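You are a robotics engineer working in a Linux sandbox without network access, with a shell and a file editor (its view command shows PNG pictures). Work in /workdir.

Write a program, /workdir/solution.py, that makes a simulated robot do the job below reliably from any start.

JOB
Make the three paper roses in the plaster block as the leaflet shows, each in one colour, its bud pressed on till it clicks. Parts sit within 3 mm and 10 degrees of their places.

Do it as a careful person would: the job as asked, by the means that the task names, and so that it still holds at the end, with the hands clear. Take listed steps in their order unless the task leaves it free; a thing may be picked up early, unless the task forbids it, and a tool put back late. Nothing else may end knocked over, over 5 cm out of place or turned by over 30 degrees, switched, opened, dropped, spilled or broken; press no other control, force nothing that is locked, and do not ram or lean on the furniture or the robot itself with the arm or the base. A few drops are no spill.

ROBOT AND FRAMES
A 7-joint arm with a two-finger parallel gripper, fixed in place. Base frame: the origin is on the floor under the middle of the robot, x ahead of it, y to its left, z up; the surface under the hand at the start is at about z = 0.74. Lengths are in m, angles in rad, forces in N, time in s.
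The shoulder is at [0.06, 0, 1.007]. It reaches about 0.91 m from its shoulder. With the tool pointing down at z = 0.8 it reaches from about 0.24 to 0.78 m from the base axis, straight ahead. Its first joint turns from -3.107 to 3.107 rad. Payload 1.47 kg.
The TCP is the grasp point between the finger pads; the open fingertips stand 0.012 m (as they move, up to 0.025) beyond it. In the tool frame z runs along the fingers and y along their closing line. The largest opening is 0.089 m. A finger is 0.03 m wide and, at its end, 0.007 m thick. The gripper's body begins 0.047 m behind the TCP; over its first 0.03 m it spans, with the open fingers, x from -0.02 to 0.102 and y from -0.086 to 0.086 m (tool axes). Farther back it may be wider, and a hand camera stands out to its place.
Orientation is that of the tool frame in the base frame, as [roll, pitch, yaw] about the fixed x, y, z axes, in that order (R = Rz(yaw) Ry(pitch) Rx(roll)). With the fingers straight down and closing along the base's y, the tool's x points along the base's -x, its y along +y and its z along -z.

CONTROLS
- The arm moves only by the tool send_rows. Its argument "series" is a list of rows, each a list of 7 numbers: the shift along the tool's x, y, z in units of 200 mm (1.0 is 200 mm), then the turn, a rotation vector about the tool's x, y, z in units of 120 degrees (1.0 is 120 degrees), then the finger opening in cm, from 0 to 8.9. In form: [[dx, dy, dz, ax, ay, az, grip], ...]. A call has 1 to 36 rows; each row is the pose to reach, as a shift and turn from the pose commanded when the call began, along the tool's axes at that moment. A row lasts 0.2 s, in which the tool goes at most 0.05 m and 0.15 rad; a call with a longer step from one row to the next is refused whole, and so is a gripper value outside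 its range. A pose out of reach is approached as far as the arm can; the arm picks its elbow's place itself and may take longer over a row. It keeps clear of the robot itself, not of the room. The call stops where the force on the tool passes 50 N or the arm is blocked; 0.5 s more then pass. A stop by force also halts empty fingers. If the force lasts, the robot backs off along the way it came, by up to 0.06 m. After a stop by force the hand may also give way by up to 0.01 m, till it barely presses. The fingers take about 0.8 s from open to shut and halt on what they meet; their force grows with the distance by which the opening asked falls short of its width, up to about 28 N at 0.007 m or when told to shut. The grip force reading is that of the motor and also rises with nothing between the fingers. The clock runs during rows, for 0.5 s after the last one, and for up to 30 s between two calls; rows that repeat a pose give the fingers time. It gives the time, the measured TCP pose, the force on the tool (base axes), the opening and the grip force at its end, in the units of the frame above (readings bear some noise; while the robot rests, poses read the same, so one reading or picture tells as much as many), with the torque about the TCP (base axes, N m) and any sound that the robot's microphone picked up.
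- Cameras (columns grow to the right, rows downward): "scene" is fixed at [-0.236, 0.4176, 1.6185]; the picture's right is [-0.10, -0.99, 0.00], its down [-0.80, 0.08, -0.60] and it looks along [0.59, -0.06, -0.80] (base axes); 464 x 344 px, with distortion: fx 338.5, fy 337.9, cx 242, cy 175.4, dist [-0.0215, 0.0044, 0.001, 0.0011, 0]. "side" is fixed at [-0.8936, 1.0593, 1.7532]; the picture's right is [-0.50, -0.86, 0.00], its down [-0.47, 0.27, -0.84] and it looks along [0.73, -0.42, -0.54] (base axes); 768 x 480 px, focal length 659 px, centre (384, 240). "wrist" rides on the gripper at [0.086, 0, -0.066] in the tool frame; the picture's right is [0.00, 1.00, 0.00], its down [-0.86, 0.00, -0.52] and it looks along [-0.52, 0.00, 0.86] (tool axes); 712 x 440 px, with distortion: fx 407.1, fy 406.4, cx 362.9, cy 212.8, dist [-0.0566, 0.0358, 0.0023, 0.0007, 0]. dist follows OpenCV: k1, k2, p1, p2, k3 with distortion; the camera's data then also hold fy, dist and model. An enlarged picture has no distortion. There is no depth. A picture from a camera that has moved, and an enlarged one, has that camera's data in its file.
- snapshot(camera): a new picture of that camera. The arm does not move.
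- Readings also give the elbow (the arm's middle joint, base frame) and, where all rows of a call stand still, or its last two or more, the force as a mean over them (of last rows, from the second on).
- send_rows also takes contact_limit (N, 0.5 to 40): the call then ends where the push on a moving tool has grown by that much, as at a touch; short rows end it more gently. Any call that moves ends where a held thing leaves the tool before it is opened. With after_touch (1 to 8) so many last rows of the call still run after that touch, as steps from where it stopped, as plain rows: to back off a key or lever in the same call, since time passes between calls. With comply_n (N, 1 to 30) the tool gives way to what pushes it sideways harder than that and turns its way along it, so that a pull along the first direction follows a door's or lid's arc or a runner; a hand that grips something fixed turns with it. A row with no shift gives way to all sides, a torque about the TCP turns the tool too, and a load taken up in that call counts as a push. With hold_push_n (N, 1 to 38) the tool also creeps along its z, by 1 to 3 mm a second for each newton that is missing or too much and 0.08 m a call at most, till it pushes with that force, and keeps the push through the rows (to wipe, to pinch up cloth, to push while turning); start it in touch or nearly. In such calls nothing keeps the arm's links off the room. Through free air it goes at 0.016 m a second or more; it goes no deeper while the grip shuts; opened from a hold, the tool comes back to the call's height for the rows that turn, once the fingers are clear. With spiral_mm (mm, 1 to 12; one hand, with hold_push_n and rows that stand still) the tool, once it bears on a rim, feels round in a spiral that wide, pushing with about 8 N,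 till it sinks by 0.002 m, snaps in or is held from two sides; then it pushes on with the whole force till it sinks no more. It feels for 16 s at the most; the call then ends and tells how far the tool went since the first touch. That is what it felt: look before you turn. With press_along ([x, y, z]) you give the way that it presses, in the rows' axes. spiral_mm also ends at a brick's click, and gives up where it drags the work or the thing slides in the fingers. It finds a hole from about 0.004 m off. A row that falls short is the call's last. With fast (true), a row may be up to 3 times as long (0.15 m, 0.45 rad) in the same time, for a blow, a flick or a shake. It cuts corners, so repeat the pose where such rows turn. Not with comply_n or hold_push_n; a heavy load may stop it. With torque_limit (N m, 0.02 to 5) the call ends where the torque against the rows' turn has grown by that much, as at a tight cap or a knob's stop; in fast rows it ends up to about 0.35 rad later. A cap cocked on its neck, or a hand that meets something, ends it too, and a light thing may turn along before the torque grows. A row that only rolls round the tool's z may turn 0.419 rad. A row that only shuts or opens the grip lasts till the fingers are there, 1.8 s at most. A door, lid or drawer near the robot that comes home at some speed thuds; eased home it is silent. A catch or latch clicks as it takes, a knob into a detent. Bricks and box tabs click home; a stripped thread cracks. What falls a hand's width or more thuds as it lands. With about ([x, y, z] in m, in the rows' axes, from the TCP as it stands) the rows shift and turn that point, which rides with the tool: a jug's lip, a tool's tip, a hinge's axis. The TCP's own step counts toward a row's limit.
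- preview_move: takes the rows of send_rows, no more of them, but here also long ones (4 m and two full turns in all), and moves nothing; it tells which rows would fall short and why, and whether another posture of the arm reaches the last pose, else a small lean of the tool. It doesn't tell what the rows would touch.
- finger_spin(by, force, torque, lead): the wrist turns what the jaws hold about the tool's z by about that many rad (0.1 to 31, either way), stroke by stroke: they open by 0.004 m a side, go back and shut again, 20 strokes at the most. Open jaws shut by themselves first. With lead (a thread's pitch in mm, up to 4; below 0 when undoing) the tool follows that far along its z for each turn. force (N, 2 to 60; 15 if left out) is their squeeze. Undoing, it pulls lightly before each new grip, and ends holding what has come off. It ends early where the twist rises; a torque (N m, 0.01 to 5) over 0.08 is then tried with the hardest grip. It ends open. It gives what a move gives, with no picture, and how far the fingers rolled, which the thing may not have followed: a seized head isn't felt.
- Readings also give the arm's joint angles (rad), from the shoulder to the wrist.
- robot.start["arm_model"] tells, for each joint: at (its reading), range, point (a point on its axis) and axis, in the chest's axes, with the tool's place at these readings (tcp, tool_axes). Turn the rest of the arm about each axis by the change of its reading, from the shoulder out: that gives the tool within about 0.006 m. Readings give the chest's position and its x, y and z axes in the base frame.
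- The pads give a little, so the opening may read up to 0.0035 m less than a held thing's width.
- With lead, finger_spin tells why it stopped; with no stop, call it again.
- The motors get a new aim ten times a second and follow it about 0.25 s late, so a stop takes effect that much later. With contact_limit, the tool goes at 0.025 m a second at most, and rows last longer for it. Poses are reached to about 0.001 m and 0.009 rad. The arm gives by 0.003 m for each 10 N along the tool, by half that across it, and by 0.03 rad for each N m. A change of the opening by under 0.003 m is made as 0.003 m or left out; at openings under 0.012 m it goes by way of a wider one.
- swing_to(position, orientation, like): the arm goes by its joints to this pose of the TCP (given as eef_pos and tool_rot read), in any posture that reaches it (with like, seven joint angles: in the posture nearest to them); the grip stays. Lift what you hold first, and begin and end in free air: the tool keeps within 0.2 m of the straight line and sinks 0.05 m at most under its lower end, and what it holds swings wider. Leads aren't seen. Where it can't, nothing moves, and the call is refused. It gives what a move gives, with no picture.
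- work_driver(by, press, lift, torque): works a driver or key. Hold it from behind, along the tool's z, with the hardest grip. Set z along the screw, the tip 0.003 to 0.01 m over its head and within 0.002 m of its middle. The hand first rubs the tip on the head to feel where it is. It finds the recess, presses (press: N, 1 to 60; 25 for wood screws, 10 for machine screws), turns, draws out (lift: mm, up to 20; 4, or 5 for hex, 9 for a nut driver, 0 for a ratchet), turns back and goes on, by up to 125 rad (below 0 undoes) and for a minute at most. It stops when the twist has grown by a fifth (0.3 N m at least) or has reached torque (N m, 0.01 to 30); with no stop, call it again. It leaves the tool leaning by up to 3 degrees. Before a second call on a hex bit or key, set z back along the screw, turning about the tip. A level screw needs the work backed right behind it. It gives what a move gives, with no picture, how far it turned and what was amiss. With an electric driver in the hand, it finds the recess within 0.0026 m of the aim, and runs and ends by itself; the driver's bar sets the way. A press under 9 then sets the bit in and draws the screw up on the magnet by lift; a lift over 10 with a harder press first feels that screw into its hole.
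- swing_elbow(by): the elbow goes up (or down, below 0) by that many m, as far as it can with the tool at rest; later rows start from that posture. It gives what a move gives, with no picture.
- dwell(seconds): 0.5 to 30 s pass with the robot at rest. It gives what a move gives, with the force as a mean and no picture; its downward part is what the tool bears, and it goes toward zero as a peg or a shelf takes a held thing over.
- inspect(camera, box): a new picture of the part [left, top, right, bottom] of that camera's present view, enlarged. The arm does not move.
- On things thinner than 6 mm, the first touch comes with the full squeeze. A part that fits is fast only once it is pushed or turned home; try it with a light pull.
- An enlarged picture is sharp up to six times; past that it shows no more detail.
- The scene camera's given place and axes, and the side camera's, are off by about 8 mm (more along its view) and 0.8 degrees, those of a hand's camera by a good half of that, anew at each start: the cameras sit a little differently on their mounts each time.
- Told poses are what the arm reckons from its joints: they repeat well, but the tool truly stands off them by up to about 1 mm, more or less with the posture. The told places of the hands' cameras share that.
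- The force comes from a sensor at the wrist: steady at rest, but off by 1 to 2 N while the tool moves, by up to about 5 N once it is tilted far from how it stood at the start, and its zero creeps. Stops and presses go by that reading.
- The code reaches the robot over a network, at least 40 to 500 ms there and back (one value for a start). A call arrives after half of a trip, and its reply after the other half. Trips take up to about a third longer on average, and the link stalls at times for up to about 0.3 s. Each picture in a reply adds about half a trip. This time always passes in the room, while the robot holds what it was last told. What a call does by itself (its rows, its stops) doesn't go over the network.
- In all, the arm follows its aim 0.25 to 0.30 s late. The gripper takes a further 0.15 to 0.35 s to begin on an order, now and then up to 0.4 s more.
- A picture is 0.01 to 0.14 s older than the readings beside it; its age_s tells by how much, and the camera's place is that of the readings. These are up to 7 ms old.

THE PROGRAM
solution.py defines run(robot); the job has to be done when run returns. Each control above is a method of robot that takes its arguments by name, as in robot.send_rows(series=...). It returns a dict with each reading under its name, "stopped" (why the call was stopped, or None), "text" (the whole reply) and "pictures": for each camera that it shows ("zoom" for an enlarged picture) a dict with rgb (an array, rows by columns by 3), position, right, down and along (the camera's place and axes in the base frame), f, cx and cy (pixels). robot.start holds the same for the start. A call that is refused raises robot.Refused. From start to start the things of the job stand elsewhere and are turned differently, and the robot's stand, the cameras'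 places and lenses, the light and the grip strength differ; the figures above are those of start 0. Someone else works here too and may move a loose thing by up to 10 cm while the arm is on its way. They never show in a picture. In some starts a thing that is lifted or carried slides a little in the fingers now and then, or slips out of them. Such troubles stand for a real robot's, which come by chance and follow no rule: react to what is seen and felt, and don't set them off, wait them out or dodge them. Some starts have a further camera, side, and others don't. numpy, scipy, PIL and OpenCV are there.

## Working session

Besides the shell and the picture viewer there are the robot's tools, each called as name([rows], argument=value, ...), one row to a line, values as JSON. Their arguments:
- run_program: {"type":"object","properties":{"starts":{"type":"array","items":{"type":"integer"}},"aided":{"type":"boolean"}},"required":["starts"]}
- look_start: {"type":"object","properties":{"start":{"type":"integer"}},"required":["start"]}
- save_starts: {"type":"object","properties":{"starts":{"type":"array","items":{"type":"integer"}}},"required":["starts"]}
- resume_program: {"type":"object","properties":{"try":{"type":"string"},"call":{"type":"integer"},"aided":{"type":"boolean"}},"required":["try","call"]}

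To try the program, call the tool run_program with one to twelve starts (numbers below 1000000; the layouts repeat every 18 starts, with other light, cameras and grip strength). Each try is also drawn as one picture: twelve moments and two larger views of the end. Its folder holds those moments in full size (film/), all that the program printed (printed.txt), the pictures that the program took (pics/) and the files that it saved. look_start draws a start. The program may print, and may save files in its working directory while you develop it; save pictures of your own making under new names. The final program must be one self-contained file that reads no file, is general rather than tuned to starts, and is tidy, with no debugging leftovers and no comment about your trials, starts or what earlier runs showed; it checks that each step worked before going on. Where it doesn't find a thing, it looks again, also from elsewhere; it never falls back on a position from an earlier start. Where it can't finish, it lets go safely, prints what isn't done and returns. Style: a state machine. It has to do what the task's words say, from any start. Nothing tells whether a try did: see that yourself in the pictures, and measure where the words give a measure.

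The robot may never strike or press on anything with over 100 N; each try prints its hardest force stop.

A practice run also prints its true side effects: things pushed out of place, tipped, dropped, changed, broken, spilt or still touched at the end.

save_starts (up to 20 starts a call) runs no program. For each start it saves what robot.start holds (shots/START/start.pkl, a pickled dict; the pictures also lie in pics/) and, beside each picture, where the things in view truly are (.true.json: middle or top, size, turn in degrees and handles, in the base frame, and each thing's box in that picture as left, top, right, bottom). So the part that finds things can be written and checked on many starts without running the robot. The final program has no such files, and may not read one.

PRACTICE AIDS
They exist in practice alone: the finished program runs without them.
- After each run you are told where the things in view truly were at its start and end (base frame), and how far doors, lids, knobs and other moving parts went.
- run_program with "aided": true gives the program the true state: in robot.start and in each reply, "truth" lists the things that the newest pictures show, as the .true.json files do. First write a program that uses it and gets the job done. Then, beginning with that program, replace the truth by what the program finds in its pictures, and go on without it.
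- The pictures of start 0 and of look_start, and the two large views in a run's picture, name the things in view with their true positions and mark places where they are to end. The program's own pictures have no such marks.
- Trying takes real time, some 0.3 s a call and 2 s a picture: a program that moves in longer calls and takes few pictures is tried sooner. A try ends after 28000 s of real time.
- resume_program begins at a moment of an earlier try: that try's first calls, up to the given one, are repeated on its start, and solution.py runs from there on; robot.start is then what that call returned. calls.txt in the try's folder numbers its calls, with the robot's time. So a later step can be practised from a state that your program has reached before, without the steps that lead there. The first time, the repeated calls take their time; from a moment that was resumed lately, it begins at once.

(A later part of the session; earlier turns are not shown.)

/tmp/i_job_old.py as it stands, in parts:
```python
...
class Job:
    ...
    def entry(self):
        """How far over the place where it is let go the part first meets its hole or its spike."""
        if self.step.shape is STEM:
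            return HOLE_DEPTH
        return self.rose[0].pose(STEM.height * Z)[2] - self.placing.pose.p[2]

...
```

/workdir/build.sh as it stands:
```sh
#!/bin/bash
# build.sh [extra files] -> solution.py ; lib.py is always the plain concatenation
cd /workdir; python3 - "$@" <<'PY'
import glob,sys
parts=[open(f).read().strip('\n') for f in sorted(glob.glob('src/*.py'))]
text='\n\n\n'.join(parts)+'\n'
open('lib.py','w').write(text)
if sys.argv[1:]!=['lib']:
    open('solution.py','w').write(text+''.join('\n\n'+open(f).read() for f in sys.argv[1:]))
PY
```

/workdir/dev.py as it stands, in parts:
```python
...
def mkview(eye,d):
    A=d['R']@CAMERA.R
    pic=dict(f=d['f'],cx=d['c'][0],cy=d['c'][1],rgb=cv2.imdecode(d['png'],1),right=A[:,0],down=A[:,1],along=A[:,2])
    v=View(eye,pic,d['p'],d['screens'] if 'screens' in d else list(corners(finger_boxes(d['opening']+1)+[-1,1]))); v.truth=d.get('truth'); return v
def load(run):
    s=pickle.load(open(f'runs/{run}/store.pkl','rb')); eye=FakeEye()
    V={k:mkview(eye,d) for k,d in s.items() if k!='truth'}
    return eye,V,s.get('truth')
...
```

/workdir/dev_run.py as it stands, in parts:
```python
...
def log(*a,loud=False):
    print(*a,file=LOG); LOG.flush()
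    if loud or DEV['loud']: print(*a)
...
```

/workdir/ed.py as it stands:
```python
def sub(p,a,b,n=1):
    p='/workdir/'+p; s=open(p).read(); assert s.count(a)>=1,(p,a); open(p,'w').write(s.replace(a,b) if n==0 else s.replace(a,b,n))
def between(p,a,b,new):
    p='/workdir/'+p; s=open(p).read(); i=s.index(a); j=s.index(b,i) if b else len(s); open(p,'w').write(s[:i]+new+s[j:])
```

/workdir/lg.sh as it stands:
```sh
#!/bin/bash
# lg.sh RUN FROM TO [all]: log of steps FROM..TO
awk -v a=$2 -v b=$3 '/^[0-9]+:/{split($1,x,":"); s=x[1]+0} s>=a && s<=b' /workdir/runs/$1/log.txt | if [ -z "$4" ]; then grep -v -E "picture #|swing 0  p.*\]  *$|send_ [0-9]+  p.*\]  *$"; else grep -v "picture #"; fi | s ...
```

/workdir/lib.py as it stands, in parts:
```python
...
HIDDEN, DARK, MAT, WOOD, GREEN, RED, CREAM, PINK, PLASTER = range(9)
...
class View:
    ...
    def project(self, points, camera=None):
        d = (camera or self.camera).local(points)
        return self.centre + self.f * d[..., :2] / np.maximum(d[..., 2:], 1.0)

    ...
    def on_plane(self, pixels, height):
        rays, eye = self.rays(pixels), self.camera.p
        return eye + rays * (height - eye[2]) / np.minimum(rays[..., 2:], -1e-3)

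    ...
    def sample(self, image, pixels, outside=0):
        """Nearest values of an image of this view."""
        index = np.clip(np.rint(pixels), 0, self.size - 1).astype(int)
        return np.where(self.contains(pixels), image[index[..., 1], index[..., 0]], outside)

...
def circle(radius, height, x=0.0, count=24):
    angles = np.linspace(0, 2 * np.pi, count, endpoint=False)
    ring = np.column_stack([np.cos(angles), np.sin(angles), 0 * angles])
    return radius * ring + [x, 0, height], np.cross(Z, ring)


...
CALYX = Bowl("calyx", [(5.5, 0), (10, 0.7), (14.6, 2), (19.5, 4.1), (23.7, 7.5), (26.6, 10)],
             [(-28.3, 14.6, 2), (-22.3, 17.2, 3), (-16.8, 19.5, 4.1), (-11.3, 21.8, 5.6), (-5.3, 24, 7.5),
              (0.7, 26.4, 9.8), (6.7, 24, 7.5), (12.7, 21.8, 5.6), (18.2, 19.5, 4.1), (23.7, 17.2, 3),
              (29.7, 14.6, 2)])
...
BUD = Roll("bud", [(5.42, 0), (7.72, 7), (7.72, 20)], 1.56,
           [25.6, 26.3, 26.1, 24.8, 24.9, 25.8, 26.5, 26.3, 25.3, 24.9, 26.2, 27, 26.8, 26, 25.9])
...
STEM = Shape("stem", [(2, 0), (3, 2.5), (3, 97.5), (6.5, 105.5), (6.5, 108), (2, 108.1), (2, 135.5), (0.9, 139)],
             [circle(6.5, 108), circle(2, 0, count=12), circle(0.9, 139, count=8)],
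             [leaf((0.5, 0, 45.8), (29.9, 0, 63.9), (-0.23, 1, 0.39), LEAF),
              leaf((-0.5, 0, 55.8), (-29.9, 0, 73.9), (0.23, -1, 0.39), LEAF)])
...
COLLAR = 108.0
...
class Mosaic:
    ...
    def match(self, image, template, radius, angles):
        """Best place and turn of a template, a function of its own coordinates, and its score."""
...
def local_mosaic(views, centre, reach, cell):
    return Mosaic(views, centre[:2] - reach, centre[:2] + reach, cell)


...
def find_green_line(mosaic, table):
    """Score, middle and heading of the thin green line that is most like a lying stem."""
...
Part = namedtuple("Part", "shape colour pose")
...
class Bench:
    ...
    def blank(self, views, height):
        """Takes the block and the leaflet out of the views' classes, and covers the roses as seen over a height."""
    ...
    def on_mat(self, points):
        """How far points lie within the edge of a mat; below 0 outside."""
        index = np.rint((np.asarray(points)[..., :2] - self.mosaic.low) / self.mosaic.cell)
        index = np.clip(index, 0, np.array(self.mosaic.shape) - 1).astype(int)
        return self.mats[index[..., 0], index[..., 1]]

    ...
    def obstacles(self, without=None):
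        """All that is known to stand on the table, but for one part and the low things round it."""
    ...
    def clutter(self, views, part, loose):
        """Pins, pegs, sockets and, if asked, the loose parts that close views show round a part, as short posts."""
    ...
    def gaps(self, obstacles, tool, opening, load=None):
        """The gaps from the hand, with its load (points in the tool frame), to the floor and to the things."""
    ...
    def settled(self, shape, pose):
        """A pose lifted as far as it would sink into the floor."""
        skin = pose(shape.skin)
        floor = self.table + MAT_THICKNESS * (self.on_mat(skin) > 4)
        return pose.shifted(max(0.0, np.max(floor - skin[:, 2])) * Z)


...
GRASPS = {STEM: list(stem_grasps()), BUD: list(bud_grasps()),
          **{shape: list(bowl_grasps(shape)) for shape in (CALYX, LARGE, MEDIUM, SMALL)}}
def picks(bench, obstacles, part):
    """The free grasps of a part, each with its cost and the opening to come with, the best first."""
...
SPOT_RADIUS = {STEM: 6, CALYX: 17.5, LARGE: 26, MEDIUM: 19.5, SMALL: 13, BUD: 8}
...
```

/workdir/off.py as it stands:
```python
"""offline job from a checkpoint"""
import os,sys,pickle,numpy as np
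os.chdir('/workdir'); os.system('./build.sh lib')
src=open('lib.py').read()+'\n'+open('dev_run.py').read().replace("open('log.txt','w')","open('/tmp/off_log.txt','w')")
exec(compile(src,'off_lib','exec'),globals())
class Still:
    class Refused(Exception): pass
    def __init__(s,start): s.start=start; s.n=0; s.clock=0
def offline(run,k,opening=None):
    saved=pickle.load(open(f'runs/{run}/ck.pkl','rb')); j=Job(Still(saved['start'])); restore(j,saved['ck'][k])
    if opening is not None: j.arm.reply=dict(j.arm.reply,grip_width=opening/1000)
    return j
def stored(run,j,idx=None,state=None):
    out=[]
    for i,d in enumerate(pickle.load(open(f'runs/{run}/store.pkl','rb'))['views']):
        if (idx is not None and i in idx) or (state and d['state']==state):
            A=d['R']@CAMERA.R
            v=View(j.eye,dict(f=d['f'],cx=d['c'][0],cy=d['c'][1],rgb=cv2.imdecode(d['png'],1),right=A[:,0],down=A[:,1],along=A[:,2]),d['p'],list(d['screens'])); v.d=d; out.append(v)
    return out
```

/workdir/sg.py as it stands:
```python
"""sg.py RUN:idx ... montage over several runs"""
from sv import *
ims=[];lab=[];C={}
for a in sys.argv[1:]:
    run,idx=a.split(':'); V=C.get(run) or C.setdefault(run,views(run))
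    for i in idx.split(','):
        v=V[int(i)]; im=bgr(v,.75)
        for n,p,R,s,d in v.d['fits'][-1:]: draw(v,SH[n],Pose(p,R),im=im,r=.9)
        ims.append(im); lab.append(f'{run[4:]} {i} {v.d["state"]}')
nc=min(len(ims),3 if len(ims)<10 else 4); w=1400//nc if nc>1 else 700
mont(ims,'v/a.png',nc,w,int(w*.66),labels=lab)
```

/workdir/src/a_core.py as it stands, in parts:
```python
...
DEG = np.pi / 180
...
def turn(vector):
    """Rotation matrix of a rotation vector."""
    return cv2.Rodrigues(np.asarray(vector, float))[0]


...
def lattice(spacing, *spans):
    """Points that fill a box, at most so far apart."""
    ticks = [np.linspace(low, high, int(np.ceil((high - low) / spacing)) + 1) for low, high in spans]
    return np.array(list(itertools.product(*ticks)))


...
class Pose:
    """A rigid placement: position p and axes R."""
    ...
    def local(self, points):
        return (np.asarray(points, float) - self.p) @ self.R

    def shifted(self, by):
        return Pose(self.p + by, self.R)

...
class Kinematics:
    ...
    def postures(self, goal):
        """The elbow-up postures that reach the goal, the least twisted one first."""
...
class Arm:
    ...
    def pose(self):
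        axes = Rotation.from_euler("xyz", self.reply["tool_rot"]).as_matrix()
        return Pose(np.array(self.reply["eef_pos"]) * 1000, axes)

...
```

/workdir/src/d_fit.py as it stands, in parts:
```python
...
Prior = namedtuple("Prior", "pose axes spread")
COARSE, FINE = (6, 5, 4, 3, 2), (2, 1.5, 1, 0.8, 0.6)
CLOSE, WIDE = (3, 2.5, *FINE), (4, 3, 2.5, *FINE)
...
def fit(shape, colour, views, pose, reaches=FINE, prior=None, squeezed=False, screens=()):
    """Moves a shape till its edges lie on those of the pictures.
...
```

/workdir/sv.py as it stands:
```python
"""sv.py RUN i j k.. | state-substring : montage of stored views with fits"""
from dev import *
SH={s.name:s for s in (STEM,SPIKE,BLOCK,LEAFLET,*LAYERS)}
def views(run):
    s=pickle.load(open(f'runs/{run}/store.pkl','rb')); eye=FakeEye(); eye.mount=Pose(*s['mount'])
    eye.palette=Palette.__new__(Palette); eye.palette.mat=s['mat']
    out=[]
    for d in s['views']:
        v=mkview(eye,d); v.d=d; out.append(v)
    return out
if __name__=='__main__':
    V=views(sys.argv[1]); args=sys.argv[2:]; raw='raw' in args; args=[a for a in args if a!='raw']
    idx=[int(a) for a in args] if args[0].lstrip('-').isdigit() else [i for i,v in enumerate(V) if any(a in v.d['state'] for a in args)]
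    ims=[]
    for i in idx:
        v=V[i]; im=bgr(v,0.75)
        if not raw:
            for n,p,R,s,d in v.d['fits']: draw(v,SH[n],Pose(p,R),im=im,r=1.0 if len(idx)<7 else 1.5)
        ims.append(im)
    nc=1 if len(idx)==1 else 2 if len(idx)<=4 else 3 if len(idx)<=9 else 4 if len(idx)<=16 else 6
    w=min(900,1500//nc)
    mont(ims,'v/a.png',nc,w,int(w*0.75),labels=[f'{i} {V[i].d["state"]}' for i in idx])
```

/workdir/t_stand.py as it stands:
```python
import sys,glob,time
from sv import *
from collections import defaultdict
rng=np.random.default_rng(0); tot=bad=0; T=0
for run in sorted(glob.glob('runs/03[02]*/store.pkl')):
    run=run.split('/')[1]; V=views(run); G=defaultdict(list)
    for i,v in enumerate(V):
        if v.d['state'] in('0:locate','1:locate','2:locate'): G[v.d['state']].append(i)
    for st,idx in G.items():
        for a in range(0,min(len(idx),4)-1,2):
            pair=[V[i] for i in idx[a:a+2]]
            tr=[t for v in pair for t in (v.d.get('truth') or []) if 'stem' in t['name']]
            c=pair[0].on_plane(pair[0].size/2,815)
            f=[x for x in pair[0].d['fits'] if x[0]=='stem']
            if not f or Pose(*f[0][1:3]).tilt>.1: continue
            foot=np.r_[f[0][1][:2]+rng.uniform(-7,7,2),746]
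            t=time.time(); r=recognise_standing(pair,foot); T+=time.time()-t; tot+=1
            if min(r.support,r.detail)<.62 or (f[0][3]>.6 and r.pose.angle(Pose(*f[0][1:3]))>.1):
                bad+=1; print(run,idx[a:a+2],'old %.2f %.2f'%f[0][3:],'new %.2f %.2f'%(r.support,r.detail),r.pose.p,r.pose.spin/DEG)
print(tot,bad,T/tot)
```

```bash
cd /workdir && python3 sg.py 030_start22:62,63 030_start26:59,60 032_start31:63,64 032_start38:78,79,95,96; ./lg.sh 032_start38 2 2 | grep -E "^[0-9]+:|SETB|standing|lying|spots" | cut -c1-200; ./lg.sh 032_start35 1 2 | grep -E "^[0-9]+:|SETB|standing|lying|spots" | cut -c1-200 | head -24
```

```text
2:locate stem 2 call 209 t 422 real 577
 standing stem #[78, 79] sup 0.18 det 0.27 n 635 [449.63 11.59 740.14] tilt 0.9 spin -65.8 
 lying stem #[78, 79] sup 0.51 det 0.37 n 559 [493.55 -28.42 782.1 ] tilt 107.4 spin -99.9 
SETBACK 2:locate stem call 217: the part is not to be seen
2:recover stem 2 call 217 t 438 real 598
2:survey stem 2 call 218 t 446 real 603
 spots [(4, 442, 274, 18, ''), (4, 556, -396, 18, ''), (4, 338, 192, 18, ''), (5, 410, 148, 25, ''), (5, 604, -282, 16, ''), (5, 312, 398, 12, ''), (5, 370, -202, 8, ''), (6, 534, 268, 26, ''), (6, 29
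2:locate stem 2 call 252 t 498 real 678
 standing stem #[95, 96] sup 0.20 det 0.24 n 628 [456.97 6.21 737.82] tilt 1.9 spin 64.9 
 lying stem #[95, 96] sup 0.55 det 0.36 n 552 [493.93 -27.74 784.65] tilt 108.5 spin -101.4 
2:verify stem 2 call 258 t 519 real 706
 standing stem #[97, 98] sup 0.14 det 0.07 n 625 [407.95 -63.9 757.73] tilt 1.8 spin -94.4 
SETBACK 2:verify stem call 263: the part is not on its place
2:recover stem 2 call 263 t 532 real 722
2:survey stem 2 call 264 t 537 real 725
 spots [(4, 556, -396, 18, ''), (4, 440, 276, 17, ''), (4, 338, 192, 18, ''), (5, 410, 148, 25, ''), (5, 602, -280, 16, ''), (5, 312, 398, 12, ''), (5, 368, -202, 7, ''), (6, 534, 270, 24, ''), (6, 29
2:locate stem 2 call 296 t 584 real 802
 standing stem #[114, 115] sup 0.20 det 0.24 n 634 [456.63 6.21 739.24] tilt 2.2 spin -109.3 
 lying stem #[114, 115] sup 0.80 det 0.75 n 571 [494.57 -22.89 796.93] tilt 114.7 spin -115.5 
2:grasp stem 2 call 303 t 610 real 831
2:align stem 2 call 311 t 630 real 851
2:align stem 2 call 311 t 630 real 851
2:set_down stem 2 call 311 t 630 real 851
2:survey stem 2 call 318 t 650 real 876
 spots [(4, 556, -396, 18, ''), (4, 340, 192, 18, ''), (4, 442, 274, 17, ''), (4, 490, -286, 9, ''), (5, 410, 148, 25, ''), (5, 604, -280, 17, ''), (5, 312, 398, 12, ''), (5, 368, -202, 8, ''), (6, 29
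2:locate stem 2 call 352 t 702 real 952
 standing stem #[134, 133] sup 0.37 det 0.29 n 617 [ 482.53 -285.32 743.95] tilt 4.0 spin -93.4 
 standing stem #[133, 134] sup 0.37 det 0.27 n 634 [ 494.1 -265.64 745.95] tilt 3.9 spin 148.7 
 lying stem #[133, 134] sup 0.77 det 0.78 n 592 [ 452.71 -337.31 746.87] tilt 79.3 spin -176.0 
2:grasp stem 2 call 358 t 729 real 987
2:align stem 2 call 368 t 754 real 1013
2:align stem 2 call 368 t 754 real 1013
2:insert stem 2 call 378 t 770 real 1034
2:release stem 2 call 383 t 785 real 1051
2:verify stem 2 call 385 t 789 real 1055
1:locate stem 1 call 79 t 120 real 213
 standing stem #[32, 31] sup 0.72 det 0.88 n 611 [529.14 506.48 746.01] tilt 0.1 spin -91.5 
1:grasp stem 1 call 84 t 127 real 222
SETBACK 1:grasp stem call 92: STOP 6: the held thing left the tool; the commanded pose is now the measured one
1:recover stem 1 call 92 t 142 real 239
1:survey stem 1 call 94 t 146 real 242
 spots [(4, 527, 507, 30, 'S'), (4, 530, -250, 18, ''), (4, 334, 330, 17, ''), (4, 432, 418, 16, ''), (5, 366, 548, 21, ''), (5, 600, -252, 18, ''), (5, 372, 402, 11, ''), (5, 380, -222, 8, ''), (6, 4
1:locate stem 1 call 127 t 177 real 308
 standing stem #[49, 50] sup 0.73 det 0.87 n 624 [529.29 506.7 745.75] tilt 2.0 spin -92.0 
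1:grasp stem 1 call 132 t 197 real 328
1:align stem 1 call 140 t 210 real 345
1:align stem 1 call 140 t 210 real 345
1:insert stem 1 call 148 t 219 real 359
1:release stem 1 call 152 t 229 real 370
1:verify stem 1 call 154 t 232 real 373
2:locate stem 2 call 158 t 234 real 378
SETBACK 2:locate stem call 158: the part is not to be seen
2:recover stem 2 call 158 t 234 real 378
2:survey stem 2 call 159 t 237 real 380
 spots [(4, 524, 326, 30, 'S'), (4, 334, 332, 17, ''), (4, 532, -250, 17, ''), (4, 432, 420, 16, ''), (5, 362, 544, 25, ''), (5, 600, -252, 19, ''), (5, 372, 402, 11, ''), (5, 380, -222, 7, ''), (6, 4
2:locate stem 2 call 192 t 269 real 435
 standing stem #[73, 74] sup 0.69 det 0.89 n 611 [524.16 326.77 745.79] tilt 0.0 spin -91.5 
 standing stem #[73, 74] sup 0.30 det 0.33 n 543 [444.33 401.87 744.4 ] tilt 1.6 spin -158.4 
2:grasp stem 2 call 197 t 286 real 455
```

View /workdir/v/a.png

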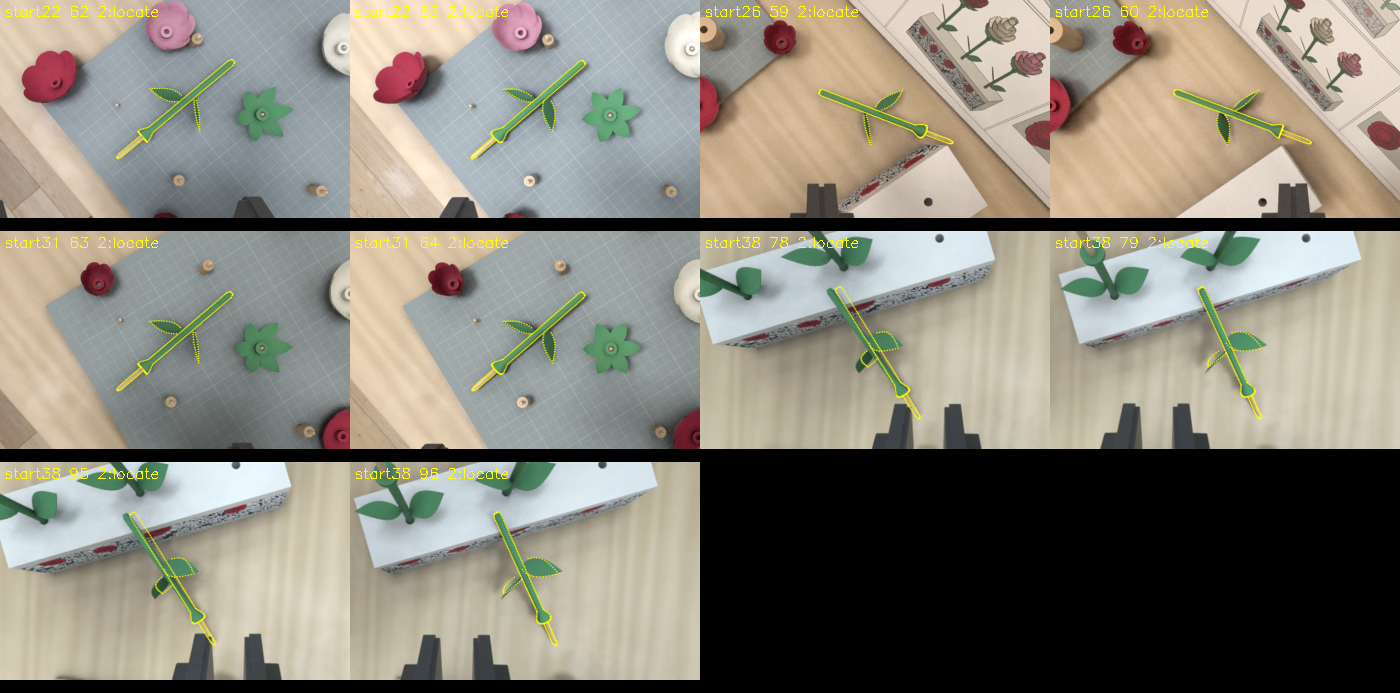

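```bash
cd /workdir && python3 - <<'EOF'
from ed import *
between('src/d_fit.py','def recognise_standing','def recognise_held','''def recognise_stem(views, attitudes, middles, spread):
    """Best fit of a stem, begun from the attitudes and places in which most of its shaft and leaves show green."""
    marks = [0.85 * outline[::2] + 0.15 * outline.mean(axis=0) for outline in STEM.details]
    marks = np.concatenate([*marks, circle(5, COLLAR, count=12)[0], np.outer(np.arange(3, COLLAR, 4), Z)])
    starts, fits = [], []
    for R in attitudes:
        points = middles[:, None] + (marks - COLLAR / 2 * Z) @ R.T
        green = sum(view.sample(view.classes, view.project(points)) == GREEN for view in views).sum(axis=1)
        starts.append((green.max(), Pose(middles[green.argmax()] - COLLAR / 2 * R[:, 2], R)))
    for _, start in sorted(starts, key=lambda entry: -entry[0])[:24]:
        fits += [fit(STEM, None, views, start, reaches, Prior(start, np.eye(3), spread))
                 for reaches in (WIDE, COARSE + FINE)]
        if len(fits) > 6 and max(fits, key=merit).detail > 0.75:
            break
    return max(fits, key=merit)


def recognise_standing(views, foot):
    """Best fit of a stem that stands about upright near a point."""
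    return recognise_stem(views, [turn(Z * spin * DEG) for spin in range(0, 360, 10)],
                          foot + COLLAR / 2 * Z + lattice(2, (-12, 12), (-12, 12), (0, 0)), [4, 4, 2, 0.02, 0.02, 0.5])


def recognise_lying(views, middle, side):
    """Best fit of a stem whose green length runs past a point along a heading, on the table or propped up."""
    fits = []
    for sides, slopes, heights in (((0,), (-10, 0, 10), (-6, 3)), ((-6, 0, 6), range(-40, 41, 10), (0, 45))):
        attitudes = [turn(Z * (side + (end + aside) * DEG)) @ turn(Y * (90 + slope) * DEG) @ turn(Z * spin * DEG)
                     for end, aside, slope, spin in itertools.product((0, 180), sides, slopes, range(0, 360, 30))]
        middles = middle + lattice(4.5, (-9, 9), (-9, 9), heights) @ turn(Z * side).T
        fits.append(recognise_stem(views, attitudes, middles, [15, 15, 15, 0.5, 0.5, 0.5]))
        if fits[-1].support > 0.7:
            break
    return max(fits, key=merit)


''')
EOF
python3 t_stand.py; cat > t_lying.py <<'EOF'
import sys,glob,time,re
from off import *
for f in sorted(glob.glob('runs/0[23]*/log.txt')):
    run=f.split('/')[1]
    if run<'027': continue
    for l in open(f):
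        m=re.match(r'\s+lying stem #\[(\d+), (\d+)\] sup (\S+) det (\S+)',l)
        if m:
            try: j=offline(run,0)
            except Exception as e: break
            V=stored(run,j,idx=(int(m[1]),int(m[2])))
            k=int(V[0].d['state'].split(':')[0])
            try: j=offline(run,k); V=stored(run,j,idx=(int(m[1]),int(m[2])))
            except Exception: pass
            c=np.mean([v.on_plane(v.size/2,758) for v in V],axis=0)
            j.bench.blank(V,758); mos=local_mosaic(V,c,STEM.field,1.0)
            t=time.time(); r=recognise_lying(V,*find_green_line(mos,j.bench.table)[1:])
            print(run,m[1],'old',m[3],m[4],'new %.2f %.2f tilt %.0f t %.1f'%(r.support,r.detail,r.pose.tilt/DEG,time.time()-t))
EOF
time python3 t_lying.py
```

```text
030_start22 [62, 63] old 0.30 0.26 new 0.24 0.24 [410.73 333.31 749.99] -3.395813566207282
030_start26 [59, 60] old 0.30 0.18 new 0.30 0.19 [592.85  40.57 743.83] 134.90213885977366
032_start31 [63, 64] old 0.29 0.28 new 0.26 0.34 [447.22 350.01 744.01] -69.60497948161003
032_start38 [78, 79] old 0.18 0.27 new 0.20 0.20 [460.22  19.85 749.85] 145.28865135475573
032_start38 [95, 96] old 0.20 0.24 new 0.20 0.26 [465.98  17.59 746.99] -28.770252119308218
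74 5 0.43896866166913834
Still running in the background as job /tmp/bash_jobs.1000/33a0e34be661 (pid 8531).
```

```bash
sleep 60; cat /tmp/bash_jobs.1000/33a0e34be661/stdout /tmp/bash_jobs.1000/33a0e34be661/stderr | tail -50; top -bn1 | head -12
```

```text
028_start15 59 old 0.71 0.73 new 0.71 0.72 tilt 93 t 1.9
028_start15 77 old 0.71 0.73 new 0.71 0.73 tilt 93 t 1.9
028_start15 95 old 0.70 0.74 new 0.71 0.74 tilt 93 t 1.9
028_start15 113 old 0.26 0.36 new 0.26 0.30 tilt 89 t 4.9
028_start15 115 old 0.34 0.29 new 0.39 0.26 tilt 91 t 5.1
028_start15 117 old 0.33 0.25 new 0.38 0.28 tilt 90 t 5.0
028_start15 119 old 0.71 0.74 new 0.71 0.74 tilt 93 t 1.9
028_start15 155 old 0.79 0.77 new 0.79 0.77 tilt 93 t 0.5
028_start15 174 old 0.73 0.75 new 0.73 0.75 tilt 93 t 1.8
028_start5 59 old 0.74 0.76 new 0.74 0.75 tilt 92 t 0.5
028_start5 78 old 0.71 0.68 new 0.70 0.68 tilt 93 t 4.8
028_start8 59 old 0.81 0.78 new 0.81 0.78 tilt 93 t 0.5
028_start8 77 old 0.83 0.78 new 0.83 0.78 tilt 93 t 0.5
028_start8 94 old 0.83 0.74 new 0.83 0.74 tilt 93 t 1.7
028_start8 112 old 0.27 0.31 new 0.26 0.26 tilt 118 t 4.5
028_start8 114 old 0.25 0.36 new 0.22 0.34 tilt 116 t 4.9
028_start8 116 old 0.25 0.33 new 0.25 0.37 tilt 88 t 5.3
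028_start8 118 old 0.83 0.76 new 0.83 0.76 tilt 93 t 0.6
028_start8 136 old 0.27 0.34 new 0.26 0.29 tilt 138 t 5.3
028_start8 138 old 0.25 0.31 new 0.22 0.39 tilt 133 t 5.1
028_start8 140 old 0.25 0.35 new 0.25 0.34 tilt 67 t 5.0
028_start8 142 old 0.82 0.74 new 0.82 0.74 tilt 93 t 1.9
028_start8 160 old 0.28 0.31 new 0.25 0.31 tilt 118 t 5.0
028_start8 162 old 0.24 0.34 new 0.24 0.34 tilt 136 t 5.1
028_start8 164 old 0.25 0.35 new 0.26 0.27 tilt 133 t 5.1
028_start8 166 old 0.81 0.77 new 0.81 0.76 tilt 93 t 0.6
029_start14 50 old 0.25 0.34 new 0.25 0.34 tilt 119 t 4.9
029_start14 52 old 0.86 0.76 new 0.86 0.76 tilt 68 t 0.6
029_start14 69 old 0.27 0.38 new 0.23 0.35 tilt 118 t 5.0
029_start14 71 old 0.86 0.76 new 0.86 0.75 tilt 68 t 0.6
029_start14 90 old 0.29 0.29 new 0.25 0.28 tilt 110 t 4.9
029_start14 92 old 0.79 0.73 new 0.78 0.72 tilt 92 t 1.9
029_start14 120 old 0.71 0.70 new 0.70 0.69 tilt 85 t 1.9
029_start14 124 old 0.73 0.75 new 0.72 0.75 tilt 93 t 0.6
029_start14 128 old 0.76 0.70 new 0.75 0.70 tilt 93 t 2.1
029_start14 132 old 0.75 0.71 new 0.74 0.71 tilt 92 t 2.0
029_start14 136 old 0.71 0.72 new 0.71 0.72 tilt 93 t 2.0
029_start14 155 old 0.73 0.75 new 0.72 0.76 tilt 93 t 0.6
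029_start14 174 old 0.71 0.70 new 0.70 0.70 tilt 85 t 4.8
029_start14 193 old 0.75 0.72 new 0.74 0.72 tilt 93 t 1.7
029_start17 50 old 0.81 0.72 new 0.80 0.72 tilt 90 t 1.9
029_start17 76 old 0.79 0.72 new 0.79 0.71 tilt 90 t 1.8
029_start17 93 old 0.81 0.73 new 0.80 0.73 tilt 90 t 1.8
029_start17 110 old 0.79 0.74 new 0.78 0.73 tilt 90 t 1.8
029_start17 127 old 0.22 0.35 new 0.22 0.25 tilt 86 t 4.8
029_start17 129 old 0.33 0.31 new 0.31 0.28 tilt 87 t 4.5
029_start17 131 old 0.22 0.37 new 0.21 0.36 tilt 134 t 4.3
029_start17 133 old 0.81 0.71 new 0.81 0.71 tilt 90 t 1.6
029_start17 150 old 0.32 0.32 new 0.31 0.26 tilt 92 t 4.3
029_start17 152top - 15:09:55 up  8:59,  0 users,  load average: 1.00, 0.92, 0.65
Tasks: 82 total, 2 running, 80 sleep, 0 d-sleep, 0 stopped, 0 zombie
%Cpu(s): 52.5 us,  0.0 sy,  0.0 ni, 47.5 id,  0.0 wa,  0.0 hi,  0.0 si,  0.0 st 
MiB Mem :   3984.7 total,   2933.8 free,    529.6 used,    785.4 buff/cache     
MiB Swap:      0.0 total,      0.0 free,      0.0 used.   3455.2 avail Mem 

  PID USER      PR  NI    VIRT    RES    SHR S  %CPU  %MEM     TIME+ COMMAND
 8540 agent     20   0  592244 200108  57508 R  99.2   4.9   9:50.23 python3.13
    1 root      10 -10   66008  13884   9976 S   0.0   0.3   2:28.97 process_a+
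    2 root      20   0       0      0      0 S   0.0   0.0   0:00.01 kthreadd
    3 root      20   0       0      0      0 S   0.0   0.0   0:00.00 pool_work+
    4 root       0 -20       0      0      0 I   0.0   0.0   0:00.00 kworker/R+
```

```bash
cd /workdir && for a in "30 4" "30 5" "30 15" "32 15" "33 5" "36 8" "37 5" "38 15" "39 8" "39 16" "34 11" "31 5"; do set -- $a; echo "== $a"; ./lg.sh 032_start$1 $2 $2 | grep -E "recognise.*sup 0.[6-9]" | cut -c1-130 | head -4; done
```

```text
== 30 4
 recognise calyx #[103, 104] sup 0.91 det 0.95 n 272 [205.87 549.55 757.14] tilt 0.2 spin 17.6 
 recognise calyx #[141, 142] sup 0.83 det 0.91 n 252 [463.17 427.51 789.37] tilt 0.1 spin -17.9 
 recognise calyx #[158, 159] sup 0.83 det 0.95 n 265 [462.93 427.48 789.12] tilt 0.2 spin -17.9 
 recognise calyx #[175, 176] sup 0.78 det 0.90 n 144 [440.81 364.71 811.84] tilt 143.4 spin -57.0 
== 30 5
 recognise calyx #[226, 227] sup 0.86 det 0.93 n 255 [464.15 426.59 788.87] tilt 0.2 spin -17.0 
 recognise calyx #[243, 244] sup 0.90 det 0.94 n 245 [464.15 426.67 788.87] tilt 0.3 spin -17.0 
 recognise calyx #[260, 261] sup 0.89 det 0.96 n 272 [490.96 425.14 739.86] tilt 9.3 spin 22.8 
 recognise calyx #[277, 278] sup 0.91 det 0.95 n 272 [492.79 423.25 739.11] tilt 0.9 spin 27.0 
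== 30 15
 recognise bud #[363, 364] sup 0.86 det 0.82 n 173 [674.9 123.1 753.82] tilt 89.5 spin 114.5 
 recognise bud #[401, 402] sup 0.90 det 0.86 n 174 [413. 559.48 748.65] tilt 89.0 spin 129.7 
 recognise bud #[418, 419] sup 0.87 det 0.84 n 175 [415.01 560.04 748.49] tilt 88.9 spin 115.2 
 recognise bud #[435, 436] sup 0.88 det 0.89 n 176 [410.61 558.34 747.99] tilt 89.3 spin 152.2 
== 32 15
 recognise bud #[426, 427] sup 0.83 det 0.83 n 174 [ 479.61 -510.96 747.05] tilt 89.8 spin 141.0 
 recognise bud #[464, 465] sup 0.85 det 0.75 n 162 [ 569.3 -122.27 746.36] tilt 90.0 spin 66.9 
 recognise bud #[481, 482] sup 0.82 det 0.85 n 175 [ 570.7 -121.46 746.63] tilt 89.2 spin 61.0 
 recognise bud #[498, 499] sup 0.81 det 0.81 n 173 [ 570.74 -121.2 746.44] tilt 89.2 spin 60.8 
== 33 5
 recognise calyx #[67, 68] sup 0.91 det 0.95 n 272 [124.56 476.43 758.14] tilt 0.1 spin 28.6 
 recognise calyx #[109, 110] sup 0.86 det 0.93 n 188 [441.75 377.23 797.91] tilt 36.8 spin 14.6 
 recognise calyx #[126, 127] sup 0.86 det 0.95 n 201 [440.19 375.14 796.01] tilt 31.1 spin 14.1 
 recognise calyx #[143, 144] sup 0.86 det 0.96 n 225 [438.39 370.98 791.46] tilt 17.3 spin 16.4 
== 36 8
 recognise large ring #[113, 114] sup 0.93 det 0.94 n 271 [625.94 213.52 749.77] tilt 20.4 spin 8.2 
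 recognise large ring #[136, 137] sup 0.87 det 0.95 n 272 [593.81 471.12 741.65] tilt 7.0 spin -9.3 
 recognise large ring #[153, 154] sup 0.81 det 0.94 n 271 [594.24 464.94 740.63] tilt 0.2 spin -8.7 
 recognise large ring #[170, 171] sup 0.81 det 0.94 n 271 [595.57 462.87 740.87] tilt 0.2 spin 44.2 
== 37 5
 recognise calyx #[105, 106] sup 0.91 det 0.96 n 272 [356.25 471.76 738.81] tilt 0.3 spin 24.6 
 recognise calyx #[122, 123] sup 0.91 det 0.96 n 272 [355.27 476.26 739.34] tilt 0.4 spin 26.7 
 recognise calyx #[139, 140] sup 0.92 det 0.96 n 272 [353.03 481.97 738.54] tilt 0.3 spin 27.8 
 recognise calyx #[156, 157] sup 0.92 det 0.96 n 272 [351.6 484.81 738.39] tilt 0.1 spin 26.0 
== 38 15
 recognise bud #[375, 376] sup 0.86 det 0.77 n 169 [ 354.56 -205.87 753.01] tilt 89.5 spin -160.3 
 recognise bud #[394, 395] sup 0.84 det 0.73 n 171 [497.72 -99.43 746.79] tilt 89.6 spin 168.8 
 recognise bud #[411, 412] sup 0.85 det 0.78 n 170 [ 498.18 -100.64 747.12] tilt 89.2 spin 179.4 
 recognise bud #[428, 429] sup 0.85 det 0.78 n 170 [ 498.21 -100.63 746.45] tilt 89.4 spin 179.2 
== 39 8
 recognise large ring #[170, 171] sup 0.95 det 0.95 n 272 [542.85 225.32 747.45] tilt 0.2 spin -12.6 
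 recognise large ring #[195, 196] sup 0.78 det 0.91 n 188 [494.28 339.72 810.11] tilt 67.9 spin -13.9 
 recognise large ring #[214, 215] sup 0.77 det 0.87 n 222 [493.97 340.19 810.12] tilt 67.4 spin -15.9 
 recognise large ring #[260, 261] sup 0.75 det 0.80 n 217 [493.89 340.49 809.23] tilt 65.6 spin -15.3 
== 39 16
 recognise bud #[343, 344] sup 0.75 det 0.61 n 166 [246.73 716.62 747.41] tilt 89.0 spin -169.0 
 recognise bud #[364, 365] sup 0.77 det 0.75 n 170 [389.24 354.01 746.5 ] tilt 87.7 spin -124.8 
 recognise bud #[396, 397] sup 0.79 det 0.75 n 175 [390.06 353.93 747.52] tilt 87.8 spin -114.7 
 recognise bud #[413, 414] sup 0.77 det 0.78 n 175 [390.31 354.35 746.77] tilt 87.4 spin -112.2 
== 34 11
 recognise medium ring #[293, 294] sup 0.96 det 0.95 n 272 [173.38 442.52 745.46] tilt 0.1 spin -18.2 
 recognise medium ring #[331, 332] sup 0.95 det 0.96 n 272 [483.31 138.73 738.94] tilt 0.1 spin 3.7 
 recognise medium ring #[349, 350] sup 0.95 det 0.96 n 272 [483.38 138.73 739.03] tilt 0.2 spin 3.6 
 recognise medium ring #[367, 368] sup 0.96 det 0.96 n 272 [483.27 138.86 739.18] tilt 0.1 spin 3.7 
== 31 5
 recognise calyx #[184, 185] sup 0.91 det 0.94 n 272 [456.33 345.26 757.43] tilt 0.2 spin 20.0 
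 recognise calyx #[222, 223] sup 0.90 det 0.89 n 224 [475.41 -75.29 748.87] tilt 179.9 spin -118.9 
 recognise calyx #[240, 241] sup 0.91 det 0.89 n 224 [476.58 -74.85 748.71] tilt 179.8 spin 166.0 
 recognise calyx #[258, 259] sup 0.90 det 0.89 n 224 [477.57 -74.95 748.82] tilt 179.9 spin 154.6 
```

```bash
cd /workdir && python3 sg.py 032_start30:141,260,401 032_start32:464 032_start33:143 032_start36:153 032_start37:105 032_start38:394 032_start39:195,364 032_start34:331 032_start31:222; tail -42 /tmp/bash_jobs.1000/33a0e34be661/stdout | awk '$4>0.45 || $7>0.45'
```

```text
028_start15 174 old 0.73 0.75 new 0.73 0.75 tilt 93 t 1.8
028_start5 59 old 0.74 0.76 new 0.74 0.75 tilt 92 t 0.5
028_start5 78 old 0.71 0.68 new 0.70 0.68 tilt 93 t 4.8
028_start8 59 old 0.81 0.78 new 0.81 0.78 tilt 93 t 0.5
028_start8 77 old 0.83 0.78 new 0.83 0.78 tilt 93 t 0.5
028_start8 94 old 0.83 0.74 new 0.83 0.74 tilt 93 t 1.7
028_start8 118 old 0.83 0.76 new 0.83 0.76 tilt 93 t 0.6
028_start8 142 old 0.82 0.74 new 0.82 0.74 tilt 93 t 1.9
028_start8 166 old 0.81 0.77 new 0.81 0.76 tilt 93 t 0.6
029_start14 52 old 0.86 0.76 new 0.86 0.76 tilt 68 t 0.6
029_start14 71 old 0.86 0.76 new 0.86 0.75 tilt 68 t 0.6
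029_start14 92 old 0.79 0.73 new 0.78 0.72 tilt 92 t 1.9
029_start14 120 old 0.71 0.70 new 0.70 0.69 tilt 85 t 1.9
029_start14 124 old 0.73 0.75 new 0.72 0.75 tilt 93 t 0.6
029_start14 128 old 0.76 0.70 new 0.75 0.70 tilt 93 t 2.1
029_start14 132 old 0.75 0.71 new 0.74 0.71 tilt 92 t 2.0
029_start14 136 old 0.71 0.72 new 0.71 0.72 tilt 93 t 2.0
029_start14 155 old 0.73 0.75 new 0.72 0.76 tilt 93 t 0.6
029_start14 174 old 0.71 0.70 new 0.70 0.70 tilt 85 t 4.8
029_start14 193 old 0.75 0.72 new 0.74 0.72 tilt 93 t 1.7
029_start17 50 old 0.81 0.72 new 0.80 0.72 tilt 90 t 1.9
029_start17 76 old 0.79 0.72 new 0.79 0.71 tilt 90 t 1.8
029_start17 93 old 0.81 0.73 new 0.80 0.73 tilt 90 t 1.8
029_start17 110 old 0.79 0.74 new 0.78 0.73 tilt 90 t 1.8
029_start17 133 old 0.81 0.71 new 0.81 0.71 tilt 90 t 1.6bash:  8706 Killed                     python3 sg.py 032_start30:141,260,401 032_start32:464 032_start33:143 032_start36:153 032_start37:105 032_start38:394 032_start39:195,364 032_start34:331 032_start31:222
```

View /workdir/v/a.png

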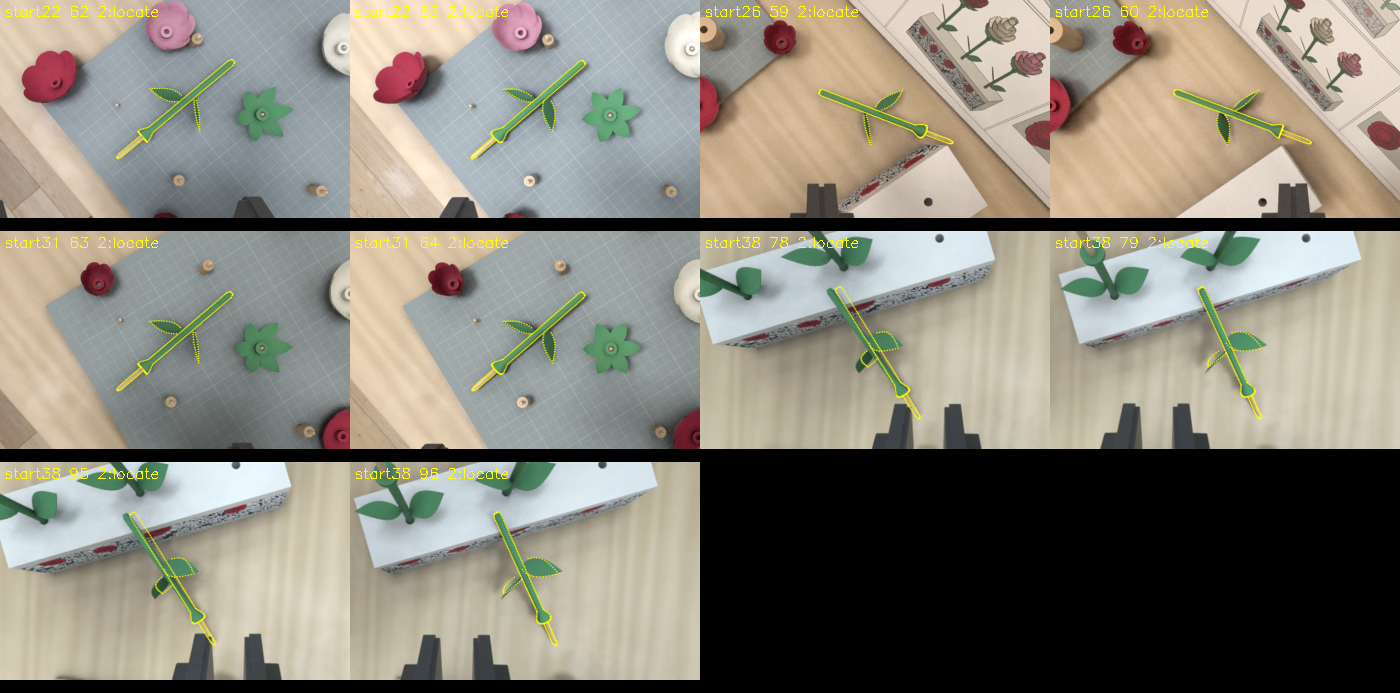

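```bash
cd /workdir && kill -- -$(cat /tmp/bash_jobs.1000/33a0e34be661/pid); python3 - <<'EOF'
from ed import *
sub('sv.py','''    out=[]
    for d in s['views']:
        v=mkview(eye,d); v.d=d; out.append(v)
    return out
''','''    return Lazy(eye,s['views'])
class Lazy:
    def __init__(s,eye,ds): s.eye,s.ds=eye,ds
    def __len__(s): return len(s.ds)
    def __getitem__(s,i):
        d=s.ds[i]; v=mkview(s.eye,d); v.d=d; return v
''')
sub('sv.py',"[i for i,v in enumerate(V) if any(a in v.d['state'] for a in args)]","[i for i,d in enumerate(V.ds) if any(a in d['state'] for a in args)]")
sub('sg.py',"V=C.get(run) or C.setdefault(run,views(run))","V=views(run)")
sub('off.py',"for i,d in enumerate(pickle.load(open(f'runs/{run}/store.pkl','rb'))['views']):","if _S[0]!=run: _S[:]=run,pickle.load(open(f'runs/{run}/store.pkl','rb'))['views']\n    for i,d in enumerate(_S[1]):")
sub('off.py',"def stored","_S=[None,None]\ndef stored")
EOF
python3 sg.py 032_start30:141,260,401 032_start32:464 032_start33:143 032_start36:153 032_start37:105 032_start38:394 032_start39:195,364 032_start34:331 032_start31:222
```

```text
(no output)
```

View /workdir/v/a.png

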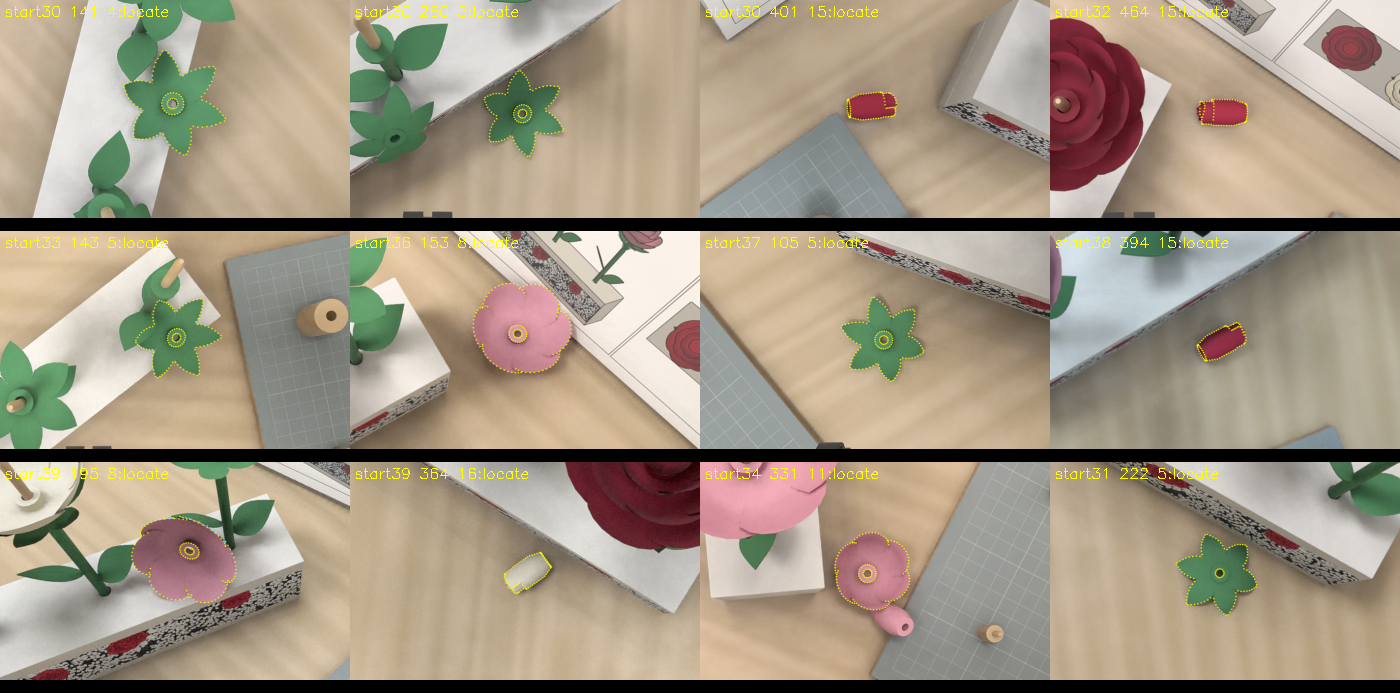

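```bash
cd /workdir && cat > t_why.py <<'EOF'
import sys
from off import *
from collections import Counter
CASES=[('032_start30',4,141),('032_start30',5,260),('032_start30',15,401),('032_start32',15,464),('032_start33',5,143),('032_start36',8,153),('032_start37',5,105),('032_start38',15,394),('032_start39',8,195),('032_start39',16,364),('032_start34',11,331),('032_start31',5,222)]
def case(run,k,i):
    j=offline(run,k); V=stored(run,j,idx=(i,i+1)); st=j.step
    f=[x for x in V[0].d['fits'] if x[0]==st.shape.name][0]; pose=Pose(f[1],f[2])
    j.views=V; j.bench.blank(V,pose.p[2]+10); j.part=Part(st.shape,st.colour,j.bench.settled(st.shape,pose))
    j.bench.spots=[s for s in j.bench.spots if not (s.colour==st.colour and abs(np.log(s.radius/SPOT_RADIUS[st.shape]))<.2 and st.shape is not CALYX)]
    return j
if __name__=='__main__':
  for run,k,i in CASES:
    j=case(run,k,i); b=j.bench; part=j.part
    known=b.obstacles(part)
    P=picks(b,known,part); P2=picks(b,np.r_[known,b.clutter(j.views,part,False)],part)
    reach=[[j.pilot.reaches(known,(part.pose*g.pose).shifted(by)) for by in (0*Z,-45*(part.pose*g.pose).axis,55*Z)] for _,g,_ in P2]
    post=[bool(j.pilot.kin.postures(part.pose*g.pose)) for _,g,_ in P2]
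    fl=[]
    for g in GRASPS[part.shape]:
        lying = part.shape in (STEM, BUD) and part.pose.tilt > 30 * DEG
        upward = Pose(0 * Z, turn(Z * np.arctan2(part.pose.R[2, 1], part.pose.R[2, 0]) * lying))
        tool=part.pose*upward*g.pose
        if np.pi-tool.tilt<65*DEG: fl.append(np.min([b.gaps(known,tool.shifted(-back*tool.axis),w) for back,w in ((0,g.width),(0,g.size+7),(20,g.size+7),(45,g.size+7))],axis=0))
    fl=np.array(fl); ok=fl[:,0]>.2
    print(run,k,part.shape.name,'local',b.block.local(part.pose.p),'onmat %.0f'%b.on_mat(part.pose.p),'picks',len(P),len(P2),'postures',sum(post),'reach',sum(map(all,reach)),'floor ok',ok.sum(),'of',len(fl),'best gap %.1f'%fl[ok,1].max(initial=-99),'best floor %.1f'%fl[fl[:,1]>.5,0].max(initial=-99))
EOF
python3 t_why.py; ./lg.sh 032_start37 5 5 all | grep -A12 "5:drag" | head -28 | cut -c1-170
```

```text
032_start30 4 calyx local [-50.27  24.73   0.05] onmat -133 picks 0 0 postures 0 reach 0 floor ok 12 of 60 best gap -8.3 best floor -99.0
5:drag calyx 2 call 302 t 475 real 693
 303 send_ 2 p [283.2 510. 912. ] w 0.0/20 F [ 0.9 -1. 0.4] 
 304 swing 0 p [337.8 480.5 927.1] w 0.0/20 F [ 0.3 -0.6 0.1] q [ 0.96 0.26 0.21 1.87 -0.42 0.97 0.54] want [ 0.97 0.26 0.19 1.87 -0.42 0.97 0.54] [337.73 480.11 926.77]
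 305 swing 0 p [356. 472.1 952.9] w 0.0/20 F [ 0.3 -0.2 0.2] q [ 0.97 0.3 0.05 1.7 -0.02 1.14 -0.55] want [ 1.01 0.3 -0. 1.7 0. 1.14 -0.56] [356.27 471.76 953.46]
 306 send_ 5 p [356. 471.9 835.4] w 0.0/20 F [0.4 0. 0.1] 
 307 send_ 4 p [355.7 472. 790.5] w 0.0/20 F [0.4 0. 0. ] 
 308 send_ 16 {'contact_limit': 3} p [356.2 472. 769.5] w 0.0/22 F [ 0.4 -0.3 0.7] STOP 16 
 309 send_ 13 {'contact_limit': 10} p [326.1 524. 769.7] w 0.0/20 F [ 0.6 -0.4 0.5] 
 310 send_ 5 p [326.4 523.8 809.5] w 0.0/20 F [ 0.4 -0.3 0.3] 
SETBACK 5:drag calyx call 310: the part lay out of the fingers' reach
5:recover calyx 2 call 310 t 496 real 716
 311 send_ 6 p [326.3 523.7 859.6] w 0.0/20 F [ 0.4 -0.2 0. ] 
5:survey calyx 2 call 311 t 498 real 718
 312 send_ 4 p [326.1 523.6 953.3] w 0.0/19 F [ 0.2 -0.4 0. ] 
 313 swing 0 p [631.2 121. 999.2] w 0.0/20 F [ 0.2 -0.3 0.3] q [ 0.12 0.41 0.05 1.41 0.11 1.36 -0.91] want [ 0.12 0.41 0.05 1.41 0.11 1.36 -0.9 ] [631.16 120.21 999.49]
 314 swing 0 p [ 509.1 -358.8 1050.6] w 0.0/20 F [ 0.5 -0.1 0.1] q [-0.8 0.4 0.01 1.29 0.26 1.52 -1.36] want [-0.8 0.4 0.03 1.28 0.25 1.52 -1.35] [ 510.23 -359.38 1050.55
 315 swing 0 p [ 71.9 -561.9 1105.1] w 0.0/20 F [ 0.8 -0.7 0.3] q [-1.73 0.4 0.01 1.16 0.39 1.69 -1.8 ] want [-1.72 0.4 -0. 1.15 0.39 1.69 -1.8 ] [ 72.79 -563.17 1105.76]
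 316 send_ 2 p [ 72.2 -563.3 1105.4] w 0.0/20 F [ 0.5 -0.7 0.5] 
 318 send_ 5 p [ 199.3 -545.7 1105.8] w 0.0/20 F [ 0.6 -0.7 0.4] 
 320 send_ 5 p [ 318.2 -500. 1105.7] w 0.0/20 F [ 0.6 -0.7 0. ] 
 322 send_ 5 p [ 424.4 -429.3 1106.2] w 0.0/20 F [ 0.7 -0.4 0.2] 
 324 send_ 5 p [ 511.4 -336.2 1105.8] w 0.0/20 F [ 0.6 -0.5 0.3] 
--
5:drag calyx 2 call 351 t 550 real 803
 352 send_ 2 p [308.6 405. 912.1] w 0.0/20 F [ 1. -1. 0.1] 
 353 swing 0 p [355.3 476.1 953.2] w 0.0/20 F [ 0.4 -0.1 0.1] q [ 1.05 0.32 -0.04 1.68 0.02 1.15 2.58] want [ 1.02 0.31 -0. 1.68 0. 1.15 2.59] [355.3 476.24 953.46]
 354 send_ 5 p [355.5 476.2 836.1] w 0.0/20 F [ 0.4 -0.1 0. ] 
 355 send_ 4 p [355.2 476.3 790.9] w 0.0/20 F [ 0.3 -0.2 0. ] Traceback (most recent call last):
  File "/workdir/t_why.py", line 13, in <module>
    j=case(run,k,i); b=j.bench; part=j.part
  File "/workdir/t_why.py", line 7, in case
    f=[x for x in V[0].d['fits'] if x[0]==st.shape.name][0]; pose=Pose(f[1],f[2])
      ~~~~~~~~~~~~~~~~~~~~~~~~~~~~~~~~~~~~~~~~~~~~~~~~~~^^^
IndexError: list index out of range
```

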